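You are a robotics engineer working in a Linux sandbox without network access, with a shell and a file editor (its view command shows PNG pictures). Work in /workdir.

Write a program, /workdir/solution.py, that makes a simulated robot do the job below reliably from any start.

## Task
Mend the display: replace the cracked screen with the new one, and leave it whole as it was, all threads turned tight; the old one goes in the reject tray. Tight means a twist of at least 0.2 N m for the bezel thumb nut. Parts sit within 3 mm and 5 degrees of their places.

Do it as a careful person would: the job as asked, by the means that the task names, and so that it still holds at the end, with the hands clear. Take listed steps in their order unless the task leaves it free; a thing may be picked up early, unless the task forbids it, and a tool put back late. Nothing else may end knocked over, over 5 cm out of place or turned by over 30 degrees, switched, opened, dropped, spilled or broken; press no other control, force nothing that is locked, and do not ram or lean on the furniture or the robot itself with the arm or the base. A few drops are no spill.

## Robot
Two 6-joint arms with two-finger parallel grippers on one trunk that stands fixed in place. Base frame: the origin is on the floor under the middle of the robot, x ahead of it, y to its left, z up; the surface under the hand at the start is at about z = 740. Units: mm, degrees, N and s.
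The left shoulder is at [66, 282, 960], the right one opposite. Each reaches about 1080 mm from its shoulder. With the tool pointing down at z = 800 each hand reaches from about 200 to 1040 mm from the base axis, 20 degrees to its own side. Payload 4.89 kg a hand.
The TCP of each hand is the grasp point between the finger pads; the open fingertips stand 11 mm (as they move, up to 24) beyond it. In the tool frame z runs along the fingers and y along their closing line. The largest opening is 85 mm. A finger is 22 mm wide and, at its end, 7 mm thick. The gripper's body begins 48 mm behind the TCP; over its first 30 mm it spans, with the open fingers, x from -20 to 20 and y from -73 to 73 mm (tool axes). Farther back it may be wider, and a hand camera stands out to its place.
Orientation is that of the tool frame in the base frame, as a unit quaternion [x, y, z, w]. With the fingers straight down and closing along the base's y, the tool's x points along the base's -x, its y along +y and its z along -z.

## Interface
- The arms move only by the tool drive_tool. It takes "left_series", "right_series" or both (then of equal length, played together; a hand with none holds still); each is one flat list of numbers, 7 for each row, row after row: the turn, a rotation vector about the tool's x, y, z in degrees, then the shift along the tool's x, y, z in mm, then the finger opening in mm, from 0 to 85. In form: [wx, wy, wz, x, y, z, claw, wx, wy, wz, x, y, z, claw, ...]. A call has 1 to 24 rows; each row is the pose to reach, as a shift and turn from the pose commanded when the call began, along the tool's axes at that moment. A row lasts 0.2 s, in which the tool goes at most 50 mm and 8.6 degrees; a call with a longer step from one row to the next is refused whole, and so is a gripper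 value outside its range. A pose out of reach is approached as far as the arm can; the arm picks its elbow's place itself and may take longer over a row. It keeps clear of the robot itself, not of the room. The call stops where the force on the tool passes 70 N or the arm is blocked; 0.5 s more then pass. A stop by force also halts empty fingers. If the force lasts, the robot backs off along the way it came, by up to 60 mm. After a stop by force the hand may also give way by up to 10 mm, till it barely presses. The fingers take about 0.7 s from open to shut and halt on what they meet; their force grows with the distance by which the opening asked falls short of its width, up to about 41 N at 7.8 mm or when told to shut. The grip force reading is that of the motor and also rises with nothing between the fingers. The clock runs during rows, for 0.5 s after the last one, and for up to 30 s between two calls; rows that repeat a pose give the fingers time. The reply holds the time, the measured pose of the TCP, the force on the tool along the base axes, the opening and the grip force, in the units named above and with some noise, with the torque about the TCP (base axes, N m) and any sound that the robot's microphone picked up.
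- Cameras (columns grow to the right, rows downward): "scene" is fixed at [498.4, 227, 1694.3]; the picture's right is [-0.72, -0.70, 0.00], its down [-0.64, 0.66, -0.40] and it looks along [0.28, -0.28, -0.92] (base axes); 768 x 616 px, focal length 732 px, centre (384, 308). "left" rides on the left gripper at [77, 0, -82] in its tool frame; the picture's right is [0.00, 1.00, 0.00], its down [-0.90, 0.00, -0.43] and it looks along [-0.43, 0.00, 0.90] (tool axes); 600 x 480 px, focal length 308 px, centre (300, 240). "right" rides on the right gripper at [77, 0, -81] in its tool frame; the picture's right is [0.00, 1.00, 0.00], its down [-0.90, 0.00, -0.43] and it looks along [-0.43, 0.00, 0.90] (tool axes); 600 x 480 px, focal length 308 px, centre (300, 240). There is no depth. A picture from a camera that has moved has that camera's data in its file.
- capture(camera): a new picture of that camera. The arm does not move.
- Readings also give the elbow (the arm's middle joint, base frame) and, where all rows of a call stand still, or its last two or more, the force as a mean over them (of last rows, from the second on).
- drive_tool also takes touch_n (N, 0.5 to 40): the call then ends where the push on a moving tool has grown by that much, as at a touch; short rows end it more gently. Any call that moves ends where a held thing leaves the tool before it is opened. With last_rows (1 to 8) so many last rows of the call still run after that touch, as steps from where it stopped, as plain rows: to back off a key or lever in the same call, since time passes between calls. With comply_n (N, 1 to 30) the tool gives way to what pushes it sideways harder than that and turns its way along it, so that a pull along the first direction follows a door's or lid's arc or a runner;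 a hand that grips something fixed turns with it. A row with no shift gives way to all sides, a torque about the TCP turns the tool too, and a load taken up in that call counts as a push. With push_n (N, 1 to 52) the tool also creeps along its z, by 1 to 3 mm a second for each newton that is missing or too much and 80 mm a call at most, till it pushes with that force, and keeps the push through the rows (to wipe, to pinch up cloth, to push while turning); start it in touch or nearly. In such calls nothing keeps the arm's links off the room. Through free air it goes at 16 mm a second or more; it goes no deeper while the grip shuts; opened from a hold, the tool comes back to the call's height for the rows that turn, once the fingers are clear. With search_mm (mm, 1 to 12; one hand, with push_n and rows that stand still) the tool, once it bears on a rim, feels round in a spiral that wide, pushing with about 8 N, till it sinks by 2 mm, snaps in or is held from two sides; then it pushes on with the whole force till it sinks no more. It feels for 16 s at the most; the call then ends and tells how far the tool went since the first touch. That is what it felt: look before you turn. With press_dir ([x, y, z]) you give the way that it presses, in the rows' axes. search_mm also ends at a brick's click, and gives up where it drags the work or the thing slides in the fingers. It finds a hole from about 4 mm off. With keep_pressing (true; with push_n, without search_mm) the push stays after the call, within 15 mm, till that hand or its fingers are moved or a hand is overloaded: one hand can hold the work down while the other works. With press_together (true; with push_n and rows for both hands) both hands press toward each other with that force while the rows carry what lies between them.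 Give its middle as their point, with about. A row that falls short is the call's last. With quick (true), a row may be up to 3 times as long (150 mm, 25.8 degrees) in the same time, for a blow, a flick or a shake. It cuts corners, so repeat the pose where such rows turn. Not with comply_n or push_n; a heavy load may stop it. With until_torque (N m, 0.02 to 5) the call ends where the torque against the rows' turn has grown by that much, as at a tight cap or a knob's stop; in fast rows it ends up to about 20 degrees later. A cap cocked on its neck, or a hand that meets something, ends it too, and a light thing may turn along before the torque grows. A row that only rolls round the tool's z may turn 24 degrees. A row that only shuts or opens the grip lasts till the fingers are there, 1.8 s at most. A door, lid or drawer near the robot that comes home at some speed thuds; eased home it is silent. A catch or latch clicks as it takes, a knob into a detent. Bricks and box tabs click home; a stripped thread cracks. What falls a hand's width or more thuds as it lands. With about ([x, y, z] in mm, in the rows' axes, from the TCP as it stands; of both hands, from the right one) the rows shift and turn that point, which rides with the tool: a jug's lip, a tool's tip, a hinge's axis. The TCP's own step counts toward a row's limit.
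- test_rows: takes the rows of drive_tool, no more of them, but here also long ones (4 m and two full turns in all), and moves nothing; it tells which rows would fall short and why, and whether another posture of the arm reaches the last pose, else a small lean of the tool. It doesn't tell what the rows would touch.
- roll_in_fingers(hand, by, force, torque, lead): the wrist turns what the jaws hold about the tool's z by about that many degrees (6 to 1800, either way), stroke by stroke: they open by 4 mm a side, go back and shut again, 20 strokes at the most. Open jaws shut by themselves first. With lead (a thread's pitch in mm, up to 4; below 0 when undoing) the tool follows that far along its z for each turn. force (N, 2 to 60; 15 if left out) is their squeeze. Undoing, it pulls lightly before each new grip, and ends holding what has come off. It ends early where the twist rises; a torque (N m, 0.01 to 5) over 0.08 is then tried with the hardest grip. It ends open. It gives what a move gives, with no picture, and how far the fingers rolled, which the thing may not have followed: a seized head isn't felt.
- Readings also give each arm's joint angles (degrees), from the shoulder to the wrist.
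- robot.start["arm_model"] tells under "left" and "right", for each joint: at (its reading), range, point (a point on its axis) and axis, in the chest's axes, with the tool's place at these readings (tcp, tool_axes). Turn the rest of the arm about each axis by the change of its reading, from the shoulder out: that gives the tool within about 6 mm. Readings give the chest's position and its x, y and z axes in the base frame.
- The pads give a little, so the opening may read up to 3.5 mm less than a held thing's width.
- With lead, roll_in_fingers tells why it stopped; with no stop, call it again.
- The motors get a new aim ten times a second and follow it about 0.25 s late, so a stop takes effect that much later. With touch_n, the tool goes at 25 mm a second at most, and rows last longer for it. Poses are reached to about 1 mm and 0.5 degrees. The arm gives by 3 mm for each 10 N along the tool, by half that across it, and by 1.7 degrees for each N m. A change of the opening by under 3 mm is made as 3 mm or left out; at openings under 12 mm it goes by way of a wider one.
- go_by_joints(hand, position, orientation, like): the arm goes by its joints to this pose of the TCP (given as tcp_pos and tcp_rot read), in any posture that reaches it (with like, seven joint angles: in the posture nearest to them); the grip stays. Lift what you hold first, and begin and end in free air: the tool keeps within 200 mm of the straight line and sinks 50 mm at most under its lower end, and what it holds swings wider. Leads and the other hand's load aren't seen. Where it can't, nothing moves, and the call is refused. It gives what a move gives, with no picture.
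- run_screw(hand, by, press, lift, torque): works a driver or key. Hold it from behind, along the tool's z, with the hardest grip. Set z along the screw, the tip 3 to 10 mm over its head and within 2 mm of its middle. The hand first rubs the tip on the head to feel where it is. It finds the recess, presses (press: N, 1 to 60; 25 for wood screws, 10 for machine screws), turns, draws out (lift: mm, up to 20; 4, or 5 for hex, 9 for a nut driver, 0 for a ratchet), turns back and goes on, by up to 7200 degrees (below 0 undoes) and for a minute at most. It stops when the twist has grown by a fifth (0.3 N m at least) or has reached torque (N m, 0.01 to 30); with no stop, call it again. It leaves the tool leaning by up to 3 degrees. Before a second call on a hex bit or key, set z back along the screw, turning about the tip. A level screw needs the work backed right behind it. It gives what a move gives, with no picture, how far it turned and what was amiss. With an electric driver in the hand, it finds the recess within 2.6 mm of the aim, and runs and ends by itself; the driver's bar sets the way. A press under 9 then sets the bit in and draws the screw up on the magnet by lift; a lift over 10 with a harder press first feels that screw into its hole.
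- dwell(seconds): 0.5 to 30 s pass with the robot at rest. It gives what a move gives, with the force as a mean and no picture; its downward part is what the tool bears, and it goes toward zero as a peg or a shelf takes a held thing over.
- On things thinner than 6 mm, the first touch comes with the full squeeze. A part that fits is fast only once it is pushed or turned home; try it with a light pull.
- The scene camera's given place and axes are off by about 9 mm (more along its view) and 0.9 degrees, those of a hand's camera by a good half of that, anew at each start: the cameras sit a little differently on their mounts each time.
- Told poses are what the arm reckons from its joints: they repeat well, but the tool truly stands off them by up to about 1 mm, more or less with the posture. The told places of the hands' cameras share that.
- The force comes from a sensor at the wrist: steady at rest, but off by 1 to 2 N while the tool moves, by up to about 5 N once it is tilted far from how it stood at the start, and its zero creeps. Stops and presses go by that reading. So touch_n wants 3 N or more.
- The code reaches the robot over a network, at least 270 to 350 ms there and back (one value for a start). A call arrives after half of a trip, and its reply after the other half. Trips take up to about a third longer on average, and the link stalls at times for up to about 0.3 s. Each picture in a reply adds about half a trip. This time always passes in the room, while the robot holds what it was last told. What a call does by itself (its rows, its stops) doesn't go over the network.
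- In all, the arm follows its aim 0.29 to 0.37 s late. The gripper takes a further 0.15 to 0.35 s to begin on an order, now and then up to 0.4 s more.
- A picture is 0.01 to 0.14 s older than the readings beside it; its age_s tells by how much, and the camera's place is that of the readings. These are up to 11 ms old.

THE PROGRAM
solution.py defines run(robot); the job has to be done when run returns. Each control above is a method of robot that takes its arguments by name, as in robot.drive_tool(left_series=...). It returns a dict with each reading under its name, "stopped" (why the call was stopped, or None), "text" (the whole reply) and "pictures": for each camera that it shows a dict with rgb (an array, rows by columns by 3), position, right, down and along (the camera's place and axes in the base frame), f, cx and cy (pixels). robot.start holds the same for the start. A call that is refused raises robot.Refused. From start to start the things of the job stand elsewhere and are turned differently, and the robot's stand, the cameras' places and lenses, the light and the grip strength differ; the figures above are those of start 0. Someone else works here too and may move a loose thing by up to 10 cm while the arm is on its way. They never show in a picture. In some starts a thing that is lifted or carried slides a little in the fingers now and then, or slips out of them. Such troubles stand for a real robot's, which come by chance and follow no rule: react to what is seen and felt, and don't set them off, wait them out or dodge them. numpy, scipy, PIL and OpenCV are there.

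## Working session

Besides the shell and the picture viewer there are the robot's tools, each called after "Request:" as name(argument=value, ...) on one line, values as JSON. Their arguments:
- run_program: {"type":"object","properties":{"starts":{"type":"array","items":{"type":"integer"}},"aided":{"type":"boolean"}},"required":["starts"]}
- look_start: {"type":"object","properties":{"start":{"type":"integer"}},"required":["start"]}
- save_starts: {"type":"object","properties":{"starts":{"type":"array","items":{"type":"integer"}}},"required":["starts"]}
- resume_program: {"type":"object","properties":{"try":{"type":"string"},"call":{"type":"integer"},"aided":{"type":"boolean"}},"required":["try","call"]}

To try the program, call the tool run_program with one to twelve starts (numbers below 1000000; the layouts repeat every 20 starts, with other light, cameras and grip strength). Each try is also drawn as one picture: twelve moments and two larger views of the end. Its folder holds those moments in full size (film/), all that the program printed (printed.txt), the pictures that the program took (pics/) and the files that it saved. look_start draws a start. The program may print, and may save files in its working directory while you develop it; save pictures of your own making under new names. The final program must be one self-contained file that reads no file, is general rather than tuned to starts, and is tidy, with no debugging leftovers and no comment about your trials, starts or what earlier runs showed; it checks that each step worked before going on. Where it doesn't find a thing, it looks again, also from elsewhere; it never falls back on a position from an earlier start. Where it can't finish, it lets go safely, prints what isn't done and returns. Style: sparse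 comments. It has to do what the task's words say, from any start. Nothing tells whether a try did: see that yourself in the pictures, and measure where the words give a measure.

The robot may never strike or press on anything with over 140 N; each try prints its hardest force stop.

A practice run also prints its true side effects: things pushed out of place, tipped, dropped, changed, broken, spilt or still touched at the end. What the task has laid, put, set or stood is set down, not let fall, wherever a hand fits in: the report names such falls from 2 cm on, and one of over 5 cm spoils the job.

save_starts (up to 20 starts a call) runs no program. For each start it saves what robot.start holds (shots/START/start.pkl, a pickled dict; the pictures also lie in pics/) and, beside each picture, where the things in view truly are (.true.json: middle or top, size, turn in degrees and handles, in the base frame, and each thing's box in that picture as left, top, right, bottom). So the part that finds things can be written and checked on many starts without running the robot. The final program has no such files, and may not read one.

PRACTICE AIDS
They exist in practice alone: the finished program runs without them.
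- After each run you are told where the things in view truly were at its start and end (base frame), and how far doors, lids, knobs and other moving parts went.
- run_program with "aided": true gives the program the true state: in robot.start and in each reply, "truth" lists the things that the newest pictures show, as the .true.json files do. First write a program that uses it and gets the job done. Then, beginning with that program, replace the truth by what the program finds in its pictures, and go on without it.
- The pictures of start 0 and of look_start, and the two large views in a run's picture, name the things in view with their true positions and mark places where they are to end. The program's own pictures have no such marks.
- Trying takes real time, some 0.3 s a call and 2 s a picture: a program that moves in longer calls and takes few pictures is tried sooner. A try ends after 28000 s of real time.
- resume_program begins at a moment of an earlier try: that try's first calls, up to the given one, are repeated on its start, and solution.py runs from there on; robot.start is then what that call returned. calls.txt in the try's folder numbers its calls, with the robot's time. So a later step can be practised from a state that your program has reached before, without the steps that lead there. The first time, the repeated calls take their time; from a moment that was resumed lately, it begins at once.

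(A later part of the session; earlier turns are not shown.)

```bash
cd /workdir; cat dev/job.py
```

```text
# ---------------------------------------------------------------- the job

class Part:
    """A part: its height in the display, where it was last known to be, and where it may be put down."""

    def __init__(self, name, kind, seat=None, cracked=None):
        self.name, self.kind, self.seat, self.cracked = name, kind, seat, cracked
        self.pose = self.home = self.target = None
        self.misses = self.drags = self.gap = 0
        self.hemmed = self.astray = False


def on_board(arm, ahead, left, up):
    """A level pose along the display, counted from the board under the display's middle."""
    return flat(arm.site.at([ahead, left, up]), arm.site.yaw + 90)


def first(results):
    return next(filter(None, results), None)


def next_offset(tried):
    """The offset at which a part most likely goes in, given those at which it did not."""
    grid = np.stack(np.mgrid[-30:31, -30:31], -1) / 10
    chance = np.exp(-np.linalg.norm(grid, axis=2) / 0.55)
    for offset in tried:
        chance *= 1 - 0.8 * np.exp(-(np.linalg.norm(grid - offset, axis=2) / 0.5) ** 4)
    return grid.reshape(-1, 2)[cv2.GaussianBlur(chance, (0, 0), 3).argmax()]


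class Job:
    def __init__(self, robot):
        self.robot = robot
        self.left, self.right = Arm(robot, "left"), Arm(robot, "right")
        self.nuts = {arm: Part(f"{arm.name} nut", NUT, NUT_TOP) for arm in (self.left, self.right)}
        self.bezel = Part("bezel", BEZEL, BEZEL_TOP)
        self.window = Part("window", WINDOW, WINDOW_TOP)
        self.old = Part("cracked screen", SCREEN, SCREEN_TOP, cracked=True)
        self.new = Part("new screen", SCREEN, SCREEN_TOP, cracked=False)
        self.tray = Part("tray", TRAY)
        self.rails = Part("rails", RAILS)
        self.busy = None

    def steps(self):
        left, right = self.left, self.right
        return [("find the display with the left hand", self.survey, left),
                ("find the display with the right hand", self.survey, right),
                ("take the right nut off", self.remove_nut, right),
                ("take the left nut off", self.remove_nut, left),
                ("take the bezel off", self.park, left, self.bezel, 35),
                ("take the window out", self.park, left, self.window, -48),
                ("put the cracked screen in the tray", self.reject, right),
                ("put the new screen in", self.refit, right, self.new, EMPTY_HOUSING),
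                ("put the window back", self.refit, left, self.window, HOUSING),
                ("put the bezel back", self.refit, left, self.bezel, HOUSING),
                ("screw the left nut on", self.screw_on, left),
                ("screw the right nut on", self.screw_on, right),
                ("turn the right nut snug", self.tighten, right, SNUG),
                ("tighten the left nut", self.tighten, left, TIGHT),
                ("tighten the right nut", self.tighten, right, TIGHT),
                ("check the left nut", self.tighten, left, TIGHT)]

    # ---- finding things

    def rough_display(self, arm):
        """Yield likely places of the display: from the first pictures, then from new ones."""
        if self.left.site:
            yield on_board(self.left, 0, 0, BEZEL_TOP)
        middle = flat((750, 0, BOARD_Z + BEZEL_TOP), 90)
        views = {name: View(picture) for name, picture in self.robot.start["pictures"].items()}
        for hand in (self.left, self.right):
            views[hand.name].hide_gripper(views[hand.name].told * hand.mount.inv(), 85)
        found = [candidates([view], DISPLAY, middle, 300, 45, 1)[0] for view in views.values()]
        yield from (pose for score, pose in sorted(found, key=lambda c: -c[0]) if score > 0.35)
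        for x, y in ((750, 50), (650, 200), (850, 200), (650, -50)):
            arm.move(arm.within_reach(hanging([x, y * arm.side, BOARD_Z + 280], 180)), 85)
            yield candidates([arm.look()], DISPLAY, middle, 300, 90, 1)[0][1].facing(90)

    def survey(self, arm):
        """Find the display, and true up the hand's camera on it from several sides and by touch."""
        for rough in self.rough_display(arm):
            arm.move(arm.within_reach(hanging(rough.p + UP * 130, arm.outward)), 85)
            display = spot(arm.look(), DISPLAY, rough, 70, 20)
            if display:
                break
        else:
            raise Retry("the display is not to be seen")
        fits = [display]
        for turn, ahead, out, height in ((180, 0, 0, 75), (90, 35, -50, 85), (90, 35, 60, 85), (0, 0, 65, 110),
                                         (0, -55, 10, 90), (0, 0, 0, 70)):
            p = display.p + [ahead, out * arm.side, height]
            arm.move(arm.within_reach(hanging(p, arm.outward + turn * arm.side)))
            fits.append(spot(arm.look(), DISPLAY, display, 25, 6))
        fits = [found for found in fits if found and found.tilt < 3]
        if len(fits) < 6:
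            raise Retry("the display does not show clearly")
        arm.fix, display, _ = calibrate(fits, flat(display.p, display.yaw))
        arm.lift(10)
        board = arm.probe(display.at([arm.side * STUD, 0, NUT_TOP - BEZEL_TOP]), 14) - NUT_TOP
        arm.fix, display, misfit = calibrate(fits, display.at_height(board + BEZEL_TOP))
        if misfit > 0.6:
            raise Retry("the pictures of the display do not agree")
        arm.site = flat(display.at_height(board).p, display.yaw - 90)
        self.nuts[arm].pose = on_board(arm, 0, STUD * arm.side, NUT_TOP)
        self.nuts[arm].home = on_board(arm, -80, STUD * arm.side, NUT.height)
        if arm is self.left:
            for part in (self.bezel, self.window, self.old):
                part.pose = on_board(arm, 0, 0, part.seat)
            self.new.pose = on_board(arm, -60, -260, RAIL_TOP + SCREEN.height)
            self.tray.pose = on_board(arm, 70, -250, TRAY_RIM)
            self.rails.pose = flat(arm.site.at([50, 250, RAIL_TOP]), arm.site.yaw)

    @staticmethod
    def look_at(arm, p, height, heading=None):
        arm.travel(hanging(p + UP * height, heading or arm.outward), None if arm.load else 85)
        return arm.look()

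    def view_display(self, arm):
        return self.look_at(arm, arm.site.at([0, 8 * arm.side, 0]), CLEAR)

    def close_look(self, arm, part, pose):
        kind = part.kind
        heading = arm.outward if kind is RAILS else self.heading(arm, part, pose)
        aside = flat(pose.p, heading).at([-55 * kind.round, 0, 0])
        height = max(arm.site.p[2] + CLEAR - pose.p[2], 60) + 50 * (kind in (TRAY, RAILS))
        return self.look_at(arm, aside, height, heading)

    def roam(self, arm, last):
        """Yield wide views round a place, each with the pose that it looks at."""
        for dx, dy in ((0, 0), (-70, 80), (70, 80), (70, -80), (-70, -80), (0, -160), (0, 160), (-150, 0), (150, 0)):
            p = last.at_height(arm.site.p[2] + 15).p + [dx, dy, 0]
            yield self.look_at(arm, p, 165), flat(p, last.yaw)

    def search(self, arm, part):
        """Look for a part where it was last seen and then round about, and measure it from close by."""
        kind, last = part.kind, part.pose
        lowest = arm.site.p[2] + kind.height

        def plausible(pose):
            if part.cracked is not None and (crack_share(pose.view, pose) > 0.025) != part.cracked:
                return False
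            return pose.tilt < 70 and -14 < pose.p[2] - lowest < 55

        def spot_in(view, near, radius, turn):
            if arm.load:
                view.hide((arm.pose * arm.grip).at(arm.load.kind.corners(2)))
            return spot(view, kind, near, radius, turn, [lowest + z for z in kind.levels], plausible)

        found = spot_in(arm.look() if arm.load else self.close_look(arm, part, last), last, 40, 24)
        roughs = filter(None, (spot_in(view, near, 150, 90) for view, near in self.roam(arm, last)))
        return found or first(spot_in(self.close_look(arm, part, rough), rough, 20, 12) for rough in roughs)

    def search_nut(self, arm, nut):
        """A nut that does not stand where it was left may lie any way up, and is looked at from three sides."""
        last = nut.pose
        heights = [arm.site.p[2] + z + 13 for z in NUT.levels]
        others = [other.pose for other in self.nuts.values() if other is not nut]
        tried = list(others)

        def fits(views, near, radius, besides):
            found = tumbled_nuts(views, near, radius, heights)
            return [pose for pose in found if all(apart(pose, other) > 22 for other in besides)]

        def sure(pose):
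            ahead, _, up = arm.site.inv().at(pose.at([0, 0, -NUT.height / 2]))
            return pose.support > 0.55 and pose.lead > 100 and up > 6 + TABLE * (abs(ahead) > 100)

        def examine(near):
            tried.append(near)
            stands = [flat(near.p, arm.outward).at([ahead, left, 0]) for ahead, left in ((-50, 0), (0, 55), (0, -55))]
            found = first(filter(sure, fits([self.look_at(arm, p, 60) for p in stands], near, 60, others)))
            return fit(found.view, NUT, flat(found.p, 0), LEVEL) if found and found.tilt < 20 else found

        if last.tilt < 20 and not nut.misses:
            found = best_fit(self.close_look(arm, nut, last), NUT, [last], lambda pose: apart(pose, last) < 3)
            if found:
                return found
        roughs = (first(fits([view], near, 150, tried)) for view, near in self.roam(arm, last))
        return examine(last) or first(examine(rough) for rough in roughs if rough and rough.support > 0.7)

    def find(self, arm, part):
        kind = part.kind
        found = self.search_nut(arm, part) if kind is NUT else self.search(arm, part)
        if not found:
            raise Retry(f"the {part.name} is not to be seen")
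        seated = apart(found, arm.site) < 4 or self.on_stud(arm, found)
        heights = [part.seat + part.gap] if seated else [kind.height + z for z in kind.rests]
        part.pose = levelled(found, kind, arm.site.p[2] + np.array(heights))
        return part.pose

    @staticmethod
    def on_stud(arm, pose):
        return apart(pose, on_board(arm, 0, STUD * arm.side, 0)) < 3.5

    @staticmethod
    def heading(arm, part, pose):
        if part.kind.round:
            return arm.outward + arm.side * (0, 0, 90, 0, 45, 135)[part.misses % 6]
        heading = pose.facing(arm.outward).yaw
        return heading if 40 < heading < 320 else (heading + 180) % 360

    # ---- handling things

    def take(self, arm, part):
        if not arm.load:
            self.find(arm, part)
            self.grasp(arm, part)

    def room(self, arm, part, points):
        """How far each point keeps from those other things that stand higher than it; below zero within them."""
        others = [self.tray, self.rails, self.bezel, self.window, self.old, self.new, *self.nuts.values()]
        things = [(other.kind, other.pose) for other in others if other is not part]
        things.append((HOUSING, on_board(arm, 0, 0, PCB_TOP)))
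        return np.min([np.where(points[:, 2] < pose.p[2], kind.distance(*pose.inv().at(points).T[:2]), np.inf)
                       for kind, pose in things], 0)

    def way_out(self, arm, part):
        """Where to drag a part: downhill, away from other things and into reach. Repeated drags vary the way."""
        pose, kind = part.pose, part.kind
        footprint = flat(pose.at_height(arm.site.p[2]).p, pose.yaw).at(
            box(np.linspace(-0.5, 0.5, 9) * kind.length, np.linspace(-0.5, 0.5, 3) * kind.width, [0]))

        def cost(way):
            crowding = np.mean(np.maximum(25 - self.room(arm, part, footprint + way), 0) ** 2) / 25
            stretch = max(20 - arm.spare_reach(hanging(pose.p + way + UP * 20, 0)), 0)
            return crowding + 0.4 * stretch - way @ pose.R.apply(UP)

        ways = sorted((flat(np.zeros(3), yaw).at([DRAG, 0, 0]) for yaw in range(0, 360, 30)), key=cost)
        return ways[(0, 0, 1, 2, 0, 3, 4)[part.drags % 7]]

    def make_room(self, arm, part):
        """Drag a part a little way with the fingertips on its top, and find it again."""
        way, opening = self.way_out(arm, part), max(part.kind.width - 22, 0)
        part.drags += 1
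        part.hemmed = False
        on_top = hanging(part.pose.p, self.heading(arm, part, part.pose))
        touching = arm.leaning_in(on_top, 40).shifted(z=-tip(opening))
        arm.travel(touching.raised(25), opening)
        if arm.move(touching.raised(-5), step=3, touch=3.5):
            arm.drag(way)
        arm.lift(25, step=10)
        self.find(arm, part)

    def grip_pose(self, arm, part, found):
        """Where to take a part: within reach both here and at the display, with room for the fingers, and
        elsewhere along it after misses."""
        kind, pitch = part.kind, found.slopes[0]
        wanted = (0, 0, 26, -26, 42, -42)[part.misses % 6] * (1 if pitch >= 0 else -1)
        bite = kind.bite - 5 * (kind.round and part.misses > 1)
        fingertips = box((-11, 0, 11), np.array([-1, 1]) * (kind.width / 2 + 14), [-bite])
        choices = []
        for lean, place in product((0, 8, -8, 16, -16, 24, -24), [0] if kind.round else range(-42, 43, 2)):
            goal = found.nudged([place, 0, 0, 0, lean, 0]) * Pose([0, 0, tip(kind.width) - bite + 0.15 * abs(lean)], FLIP)
            seated = hanging(arm.site.at([0, (STUD if kind.round else place) * arm.side, CLEAR]), 0)
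            if arm.spare_reach(goal) > 8 and arm.spare_reach(seated) > 12:
                hemmed = self.room(arm, part, found.shifted(place).at(fingertips)).min() < 2
                choices.append((150 * hemmed + 6 * abs(lean) + abs(place - wanted), goal))
        return min(choices, key=lambda choice: choice[0])[1] if choices else None

    def grasp(self, arm, part):
        kind = part.kind
        lies_low = part.pose.at(kind.corners())[:, 2].min() < arm.site.p[2] + RAIL_TOP + 3
        if lies_low and not kind.round and (part.hemmed or abs(part.pose.slopes[1]) > 15):
            self.make_room(arm, part)
        heading = self.heading(arm, part, part.pose)
        found = flat(part.pose.p, heading) if kind.round else part.pose.facing(heading)
        goal = self.grip_pose(arm, part, found)
        if not goal:
            self.make_room(arm, part)
            raise Retry(f"the {part.name} was out of reach")
        part.misses += 1
        part.hemmed = not arm.straddle(goal, kind.width, kind.bite)
        if part.hemmed:
            raise Retry(f"the fingers met something beside the {part.name}")
        empty = arm.force
        arm.set_claw(0)
        if not -3.5 < arm.opening - kind.width < 1.6:
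            raise Retry(f"the fingers missed the {part.name}")
        if np.hypot(*(arm.force - empty)[:2]) > 1.5:
            arm.move(Pose(arm.pose.p, arm.aim.R).at_height(arm.aim.p[2]))
        start = arm.aim
        arm.load, arm.grip = part, Pose((arm.pose.inv() * found).p * [1, 0, 1], goal.R.inv() * found.R)
        arm.lift(8, step=2.5)
        if arm.feel()[2] < empty[2] - 2.2:
            arm.move(start, step=2.5, touch=5)
            arm.load = None
            raise Retry(f"something came along with the {part.name}")
        part.misses = 0

    @staticmethod
    def check_grip(arm):
        view = arm.look()
        arm.grip = arm.pose.inv() * held_pose(view, arm.load.kind, arm.pose * arm.grip)

    def carry(self, arm, target):
        """Bring the held part above its target: lengthwise and over the studs at the display, lower beyond it."""
        kind, held = arm.load.kind, arm.aim * arm.grip

        def height(pose):
            ahead, left, _ = np.abs(arm.site.inv().at(pose.p))
            near = ahead < 45 + kind.width / 2 and left < 120 + kind.length / 2
            return arm.site.p[2] + (STUD_TOP if near else TRAY_RIM) + 8 + kind.height

        way = [target]
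        if not kind.round and min(apart(pose, arm.site) for pose in (held, target)) < 30 < apart(held, target):
            way.insert(0, on_board(arm, 0, arm.side * (115 + kind.length / 2), 0).facing(target.yaw))
        rise = max(height(held), height(way[0]) - 25) - held.at(kind.corners())[:, 2].min() - kind.height
        if rise > 1:
            arm.lift(rise, step=20)
        self.check_grip(arm)
        held = arm.aim * arm.grip
        if held.tilt > 2:
            arm.move(flat(held.p, held.yaw) * arm.grip.inv())
        for pose in way:
            if arm.move(pose.at_height(height(pose)) * arm.grip.inv(), step=10, touch=6):
                arm.lift(10)
                raise Retry(f"something is in the way of the {arm.load.name}")
            self.check_grip(arm)

    @staticmethod
    def lower(arm, target, above, below):
        """Lower the held part till it bears, slowly near the target. Returns how far above it the part is then."""
        goal = target * arm.grip.inv()
        if not arm.move(goal.raised(above), step=4, touch=4) and not arm.move(goal.raised(-below), step=1.2, touch=3.5):
            raise Retry(f"the {arm.load.name} found nothing to rest on")
        return arm.pose.p[2] - goal.p[2]

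    def set_down(self, arm, target):
        target = target.facing(arm.outward)
        self.carry(arm, target)
        if self.lower(arm, target, 5, 20) > 10:
            arm.load.home = Pose(target.p + arm.site.R.apply([-45, 0, 0]), target.R)
            raise Retry(f"something is in the way of the {arm.load.name}")
        arm.release()

    def insert(self, arm, target, rim):
        """Lower the held part into its seat, which begins rim above the target, feeling round for it."""
        part = arm.load
        target = target.facing(arm.outward).shifted(x=part.kind.bias)
        self.carry(arm, target)
        tried, lag = [], np.zeros(2)
        for _ in range(12):
            offset = next_offset(tried) - lag
            goal = Pose(target.p + [*offset, 0], target.R)
            if tried:
                arm.move(goal.raised(rim + 3) * arm.grip.inv())
            if self.lower(arm, goal, rim + 2, 4) < 2.6:
                return
            tried.append(((arm.pose * arm.grip).p - target.p)[:2])
            lag = np.clip((lag + 2 * (tried[-1] - offset)) / 3, -1, 1)
            arm.lift(4)
            self.check_grip(arm)
        self.set_down(arm, part.home)
        part.astray = False
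        raise Retry(f"the {part.name} does not go in")

    # ---- the flat parts

    def park(self, arm, part, ahead):
        if not part.home:
            rails = self.find(arm, self.rails).facing(0)
            part.home = flat(rails.at([ahead, 0, part.kind.height]), rails.yaw + 90)
        self.take(arm, part)
        self.set_down(arm, part.home)

    def rejected(self, arm):
        tray = self.find(arm, self.tray)
        corners = tray.inv().at(self.find(arm, self.old).at(SCREEN.corners()))
        return (np.abs(corners[:, :2]) < [TRAY.length / 2, TRAY.width / 2]).all() and corners[:, 2].max() < 2

    def reject(self, arm):
        if not arm.load:
            if self.rejected(arm):
                return
            self.grasp(arm, self.old)
        self.carry(arm, self.tray.pose.facing(arm.outward))
        self.set_down(arm, self.find(arm, self.tray).raised(TRAY_FLOOR + SCREEN.height - TRAY_RIM))
        if not self.rejected(arm):
            raise Retry("the cracked screen does not lie in the tray")

    def find_housing(self, arm, kind):
        """Measure the open housing. If it has shifted, both arms count from its new place."""
        near = on_board(arm, 0, 0, PCB_TOP)
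        for height in (CLEAR, CLEAR + 40):
            view = self.look_at(arm, arm.site.at([0, 8 * arm.side, 0]), height)
            found = best_fit(view, kind, (near.shifted(x, y) for x, y in spiral(16, 4)))
            if found:
                if apart(found, near) > 2:
                    for hand in (self.left, self.right):
                        hand.site = found * near.inv() * hand.site
                return found
        raise Retry("the housing does not show clearly")

    def refit(self, arm, part, housing):
        if part.astray:
            self.take(arm, part)
            self.set_down(arm, part.home)
            part.astray = False
        target = self.find_housing(arm, housing).raised(part.seat - PCB_TOP)
        found = self.find(arm, part)
        part.home = part.home or flat(found.p, found.yaw)
        self.grasp(arm, part)
        part.astray = True
        self.insert(arm, target, 16 if part is self.bezel else CRADLE_TOP - part.seat + part.kind.height)
        arm.release()
        if not lies_at(self.view_display(arm), part.kind, target):
            raise Retry(f"the {part.name} does not lie in its seat")

    # ---- the nuts

    def turn_up(self, arm, nut):
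        """Bring a toppled nut to its place, the head inward; from there, turn it up as far as the hand can lean."""
        pose, inward = nut.pose, arm.outward + 180
        x, y, z = pose.R.apply(UP)
        azimuth = inward if pose.tilt > 165 else np.degrees(np.arctan2(y, x))
        offsets = [k * arm.side for k in (0, -180, -90, -45, -135)]
        offsets = [k for k in offsets if abs(wrap(azimuth + k - arm.mid_heading)) < 155]
        offset = offsets[max(nut.misses - 2, 0) % len(offsets)]
        ready = apart(pose, nut.home) < 30 and abs(wrap(azimuth - inward)) < 25 and nut.misses < 2
        lean, turn = (-20, min(pose.tilt - 90 * (pose.tilt > 105), 80)) if ready else (0, 0)
        bite = min(13 * np.hypot(x, y) + 6 * abs(z) - 6, 6) - 4.5 * (nut.misses > 1)

        def hold(head, heading, lean):
            return hanging(head, heading).nudged([0, 0, 0, 0, lean, 0]).shifted(3, 0, bite - tip(NUT.width))

        nut.misses += 1
        if not arm.straddle(hold(pose.at([0, 0, -HEAD / 2]), azimuth + offset, lean), NUT.width, NUT.height):
            raise Retry(f"the fingers met something beside the {nut.name}")
        arm.set_claw(0)
        if not 10 < arm.opening < 30:
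            raise Retry(f"the fingers missed the {nut.name}")
        nut.pose, nut.misses = Pose(nut.home.p, pose.R), 0
        goal = hold(nut.home.at([0, 0, -HEAD / 2]), inward + offset, lean + turn)
        high = max(arm.site.p[2] + CLEAR + 20, arm.aim.p[2] + 20)
        arm.move(arm.aim.at_height(high), step=10)
        arm.move(goal.at_height(high), step=10)
        if not arm.move(goal.raised(8), step=4, touch=4):
            arm.move(goal.raised(-12), step=1.2, touch=3.5)
        arm.set_claw(NUT_GAP)
        arm.lift(30, step=8)

    def upright_nut(self, arm):
        nut = self.nuts[arm]
        for _ in range(8):
            if self.find(arm, nut).tilt < 20:
                return nut.pose
            self.turn_up(arm, nut)
        raise Retry(f"the {nut.name} does not stay upright")

    def reach_nut(self, arm):
        """Put the open fingers round the nut on its stud."""
        nut = self.nuts[arm]
        top = nut.pose.at_height(arm.site.p[2] + NUT_TOP + nut.gap)
        arm.travel(hanging(top.p + UP * (tip(NUT.width) + 8), arm.outward), NUT_GAP)
        if arm.move(arm.aim.raised(-8 - NUT.bite), step=3, touch=5):
            raise Retry(f"the fingers met something beside the {nut.name}")

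    @staticmethod
    def regrip_nut(arm, angle):
        """Take the nut anew with the wrist wound back. Returns the twist that the open hand reads."""
        if arm.claw != NUT_GAP:
            arm.set_claw(NUT_GAP)
        arm.wind_to(arm.mid_heading + angle)
        idle = arm.moment[2]
        arm.set_claw(0)
        if abs(arm.opening - NUT.width) > 3.5:
            raise Retry("the fingers missed the nut")
        return idle

    def measure_gap(self, arm):
        """Let go of the nut and feel how far it stands above its old height."""
        nut = self.nuts[arm]
        arm.set_claw(NUT_GAP)
        arm.lift(NUT.bite + 12)
        seat = nut.pose.at_height(arm.site.p[2] + NUT_TOP)
        nut.gap = arm.probe(seat.raised(nut.gap).p, 8) - seat.p[2]
        return nut.gap

    def undo_nut(self, arm):
        nut = self.nuts[arm]
        self.reach_nut(arm)
        empty = arm.feel()[2]
        for _ in range(12):
            self.regrip_nut(arm, -STROKE / 2)
            gap = min(nut.gap + PITCH * STROKE / 360, THREAD)
            arm.roll(STROKE, 23.6, gap - nut.gap)
            nut.gap = gap
            if gap == THREAD and self.nut_lifts_off(arm, empty):
                arm.load, arm.grip = nut, Pose([0, 0, tip(NUT.width) - NUT.bite], FLIP)
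                return
        raise Retry(f"the {nut.name} does not come off")

    @staticmethod
    def nut_lifts_off(arm, empty):
        """Lift the nut off its stud, unless the display's weight hangs on it."""
        start = arm.aim
        for height in (3.5, PILOT + 3):
            arm.move(start.raised(height), step=1.5)
            if arm.feel()[2] < empty - 1.7:
                arm.move(start, step=1.5)
                return False
        return True

    def remove_nut(self, arm):
        nut = self.nuts[arm]
        if not arm.load:
            if self.on_stud(arm, self.upright_nut(arm)):
                self.undo_nut(arm)
            else:
                self.grasp(arm, nut)
        self.set_down(arm, nut.home)

    def start_nut(self, arm):
        """Set the nut on its stud. It stays in the fingers."""
        nut = self.nuts[arm]
        if not arm.load:
            near = on_board(arm, 0, arm.side * STUD, STUD_TOP)
            guesses = [near.shifted(x, y) for x, y in spiral(3, 1.5)]
            stud = best_fit(self.view_display(arm), STUD_END, guesses, lambda pose: apart(pose, near) < 4)
            nut.target = (stud or near).raised(NUT.height - PILOT)
            if self.on_stud(arm, self.upright_nut(arm)):
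                return self.reach_nut(arm)
            self.grasp(arm, nut)
        self.insert(arm, nut.target, PILOT)
        arm.load, nut.pose, nut.gap = None, arm.pose * arm.grip, THREAD

    def screw_on(self, arm):
        """Run the nut down till it nearly bears. One nut tightened alone would tip the bezel."""
        nut = self.nuts[arm]
        self.start_nut(arm)
        for _ in range(5):
            angle, jammed = (0.88 * nut.gap - 0.1) / PITCH * 360, False
            while angle > 1 and not jammed:
                self.regrip_nut(arm, STROKE / 2)
                stroke = min(angle, STROKE)
                arm.roll(-stroke, 23.6, -PITCH * stroke / 360, until_torque=0.2)
                nut.gap -= PITCH * stroke / 360
                angle, jammed = angle - stroke, arm.stopped
            if abs(self.measure_gap(arm)) < 0.5 or -1.5 < nut.gap < 0:
                return
            if jammed and nut.gap > 1.5:
                self.undo_nut(arm)
                break
            self.reach_nut(arm)
        raise Retry(f"the {nut.name} does not run down")

    def tighten(self, arm, torque):
        """Turn the nut on in small steps, till the hand feels the torque or slips at well over the one asked for."""
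        nut = self.nuts[arm]
        self.reach_nut(arm)
        idle = self.regrip_nut(arm, STROKE / 2)
        twists = []
        for _ in range(int(STROKE / 5)):
            arm.roll(-5, 5, 0)
            twists.append(arm.moment[2] - idle)
            if twists[-1] >= torque or max(twists) > ENOUGH and np.argmax(twists) < len(twists) - 14:
                break
        gap = self.measure_gap(arm)
        if max(twists) < min(torque, ENOUGH):
            raise Retry(f"the {nut.name} does not get tight")
        if not -1.5 < gap < 0.8:
            raise Retry(f"the {nut.name} is not at its old height")

    # ---- running

    @staticmethod
    def retire(arm):
        if arm.site:
            arm.travel(hanging(arm.site.at([-170, 330 * arm.side, 200]), 180), 85)

    def attempt(self, step, arm, *args):
        for _ in range(TRIES):
            try:
                if self.busy and self.busy is not arm:
                    self.retire(self.busy)
                self.busy = arm
                arm.loosen()
                return step(arm, *args)
            except Retry as why:
                print(f"Setback: {why}.")
        raise Failed(f"{TRIES} setbacks in one step")

    def let_go(self):
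        """Put down what is held, and take the hand clear."""
        arm = self.busy
        with suppress(Retry):
            if arm.load and arm.load.home:
                self.set_down(arm, arm.load.home)
        with suppress(Retry):
            if arm.load:
                arm.move(arm.aim.raised(-120), step=2, touch=3.5)
                arm.release()
        with suppress(Retry):
            arm.loosen()
            self.retire(arm)


def run(robot):
    job = Job(robot)
    steps = job.steps()
    try:
        while steps:
            job.attempt(*steps[0][1:])
            steps.pop(0)
    except (Failed, robot.Refused) as why:
        print(f"Giving up: {why}.")
    job.let_go()
    print(f"Not done: {'; '.join(step[0] for step in steps)}." if steps else "The display is mended.")
```

```bash
cd /workdir; cat dev/arm.py
```

```text
# ---------------------------------------------------------------- arms

SHORT = "it fell short"


class Arm:
    """One arm: the pose it was last told (aim), its readings, its camera and what it holds."""

    def __init__(self, robot, name):
        self.robot, self.name, self.side = robot, name, 1 if name == "left" else -1
        self.outward = 180 - 90 * self.side
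        self.root = np.add(robot.start["chest position"], robot.start["arm_model"][name]["point"][0])
        self.read(robot.start)
        self.aim, self.claw = self.pose, min(self.opening, 85.0)
        self.mount = self.pose.inv() * camera_pose(robot.start["pictures"][name])
        self.fix = np.zeros(6)
        self.site = self.load = self.grip = None

    def read(self, reply):
        position, rotation, force, moment, self.opening, joints = (
            reply[f"{self.name}_{key}"]
            for key in ("tcp_pos", "tcp_rot", "wrist_force", "moment", "opening", "joint angles"))
        self.pose = Pose(position, Rot.from_quat(rotation))
        self.force, self.moment = np.array(reply.get(f"{self.name}_mean force", force)), np.array(moment)
        self.mid_heading = 180 - self.side * joints[0]
        self.heading = self.mid_heading + self.side * joints[6]
        self.stopped = reply["stopped"]

    def spare_reach(self, tool):
        """How much farther out the hand could go from this pose."""
        wrist = tool.shifted(z=-242).p - self.root
        return np.hypot(np.sqrt(817 ** 2 - wrist[2] ** 2) + 100, 133) - np.linalg.norm(wrist[:2])

    def within_reach(self, tool):
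        return Pose(tool.p + unit((self.root - tool.p) * [1, 1, 0]) * max(0.0, 12 - self.spare_reach(tool)), tool.R)

    def leaning_in(self, tool, spare):
        """The pose leaned toward the shoulder, as far as it takes to have so much reach to spare."""
        axis = unit(np.cross(UP, self.root - tool.p))
        poses = [Pose(tool.p, Rot.from_rotvec(axis * lean, degrees=True) * tool.R) for lean in range(0, 25, 4)]
        return next((pose for pose in poses if self.spare_reach(pose) > spare), poses[-1])

    def play(self, poses, turns=None, **options):
        """Run poses as rows, and keep track of the aim where the call stops early."""
        steps = [self.aim.inv() * pose for pose in poses]
        turns = turns or [step.R.as_rotvec(degrees=True) for step in steps]
        series = [float(v) for step, turn in zip(steps, turns) for v in (*turn, *step.p, self.claw)]
        self.read(self.robot.drive_tool(**{f"{self.name}_series": series}, **options))
        start, self.aim = self.aim, poses[-1]
        if self.stopped:
            way = self.aim.p - start.p
            share = np.clip((self.pose.p - start.p) @ way / max(way @ way, 1e-6), 0, 1)
            turn = Rot.from_euler("z", wrap(self.pose.yaw - self.aim.yaw) * (abs(turns[-1][2]) > 5), degrees=True)
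            self.aim = Pose(start.p + share * way, turn * self.aim.R)
        if np.linalg.norm(self.aim.p - self.pose.p) > 5 or abs(wrap(self.aim.yaw - self.pose.yaw)) > 3:
            self.aim, self.stopped = self.pose, self.stopped or SHORT
        if self.load and self.opening < self.load.kind.width - 6:
            self.lose()

    def lose(self):
        part, self.load = self.load, None
        part.pose, part.misses = flat(self.aim.at(self.grip.p), (self.aim * self.grip).yaw), 1
        raise Retry(f"the {part.name} slipped out of the fingers")

    def move(self, goal, claw=None, step=35.0, touch=None):
        """Go straight to a pose, the wrist turning within its range. Returns whether it touched."""
        self.claw = self.claw if claw is None else claw
        start = self.aim
        heading = self.heading + wrap(start.yaw - self.heading)
        turn = wrap(goal.yaw - heading)
        if abs(heading + turn - self.mid_heading) > 172 and abs(turn) > 10:
            turn -= 360 * np.sign(turn)
        leans = [(hanging(p.p, p.yaw).inv() * p).R.as_rotvec(degrees=True) for p in (start, goal)]
        way = goal.p - start.p
        rows = int(max(np.linalg.norm(way) / step, (abs(turn) + np.linalg.norm(leans[1] - leans[0])) / 8)) + 1
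        path = [hanging(start.p + way * t, heading + turn * t).nudged([0, 0, 0, *(leans[0] * (1 - t) + leans[1] * t)])
                for t in np.arange(1, rows + 1) / rows]
        path += [] if touch else path[-1:] * 2
        for row in range(0, len(path), 20):
            self.play(path[row:row + 20], **({"touch_n": touch} if touch else {}))
            if self.stopped and touch and self.stopped != SHORT:
                return True
            if self.stopped:
                raise Retry(f"the {self.name} arm was stopped: {self.stopped}")
        if not touch and np.linalg.norm(way) > 10:
            drift = self.aim.inv() * self.pose
            self.aim = self.aim.nudged(0.2 * np.r_[drift.p, drift.R.as_rotvec(degrees=True)])
        return False

    def lift(self, height, step=35.0):
        self.move(self.aim.raised(height), step=step)

    def feel(self):
        """The force on the hand at rest."""
        self.play([self.aim] * 3)
        return self.force

    def set_claw(self, opening):
        self.claw = opening
        self.play([self.aim])

    def roll(self, angle, step, climb, **options):
        """Turn the hand about its own axis, counter-clockwise from above, while it climbs."""
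        rows = int(np.ceil(abs(angle) / step))
        turns = [np.array([0.0, 0.0, -angle * i / rows]) for i in range(1, rows + 1)]
        self.play([self.aim.nudged([0, 0, climb * t[2] / angle, *t]) for t in turns], turns, **options)

    def wind_to(self, heading, climb=0.0):
        angle = heading - self.heading - wrap(self.aim.yaw - self.heading)
        if abs(angle) > 0.5:
            self.roll(angle, 23.5, climb)

    def look(self):
        """A new picture. The camera's place is counted from the TCP's reading, so that both share their errors."""
        picture = self.robot.capture(camera=self.name)["pictures"][self.name]
        self.pose = Pose(self.pose.p, camera_pose(picture).R * self.mount.R.inv())
        view = View(picture, self.pose * self.mount, self.fix)
        view.hide_gripper(self.pose, self.opening)
        return view

    def travel(self, tool, claw=None):
        """Go to a pose, or above it, with the fingertips clear of all work."""
        z = self.site.p[2] + CLEAR
        if self.aim.p[2] < z - 2:
            self.move(self.within_reach(self.aim.at_height(z)))
        self.move(self.within_reach(tool.at_height(max(tool.p[2], z))), claw)

    def straddle(self, goal, width, depth):
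        """Bring the open fingers down beside a part and near to it. Returns whether they stand free."""
        above = goal.shifted(z=-depth - 8)
        self.travel(above, width + 14)
        free = self.force
        if self.move(above, step=5, touch=5) or self.move(goal, step=3, touch=5):
            return False
        self.claw = width + 6
        for _ in range(4):
            if np.linalg.norm(self.feel() - free) > 3.5:
                return False
            if abs(goal.p[2] - self.pose.p[2]) < 0.5:
                break
            self.lift(0.7 * (goal.p[2] - self.pose.p[2]))
        return True

    def drag(self, way, push=6.0):
        """Go sideways while the fingertips press down."""
        path = [Pose(self.aim.p + way * t, self.aim.R) for t in np.linspace(0, 1, 24)]
        self.play(path, push_n=push)
        self.aim = path[-1].at_height(self.pose.p[2] - 0.3 * push)

    def probe(self, p, span):
        """The height of the top near a point, felt with shut fingers."""
        touching = hanging(p + UP * tip(0), self.outward)
        self.move(touching.at_height(self.aim.p[2]), 0)
        if not self.move(touching.raised(-span), step=2, touch=4):
            raise Retry("the fingers did not feel the nut")
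        self.lift(-1)
        top = self.pose.p[2] - tip(0)
        self.lift(12)
        return top

    def loosen(self):
        """Open fingers that are shut on anything but the load, and draw them back."""
        if not self.load and self.claw == 0:
            self.set_claw(min(85.0, self.opening + 12))
            self.move(self.aim.shifted(z=-25), step=10)

    def release(self):
        part, self.load = self.load, None
        part.pose = self.pose * self.grip
        self.set_claw(part.kind.width + 12)
        self.lift(part.kind.bite + 8, step=8)
```

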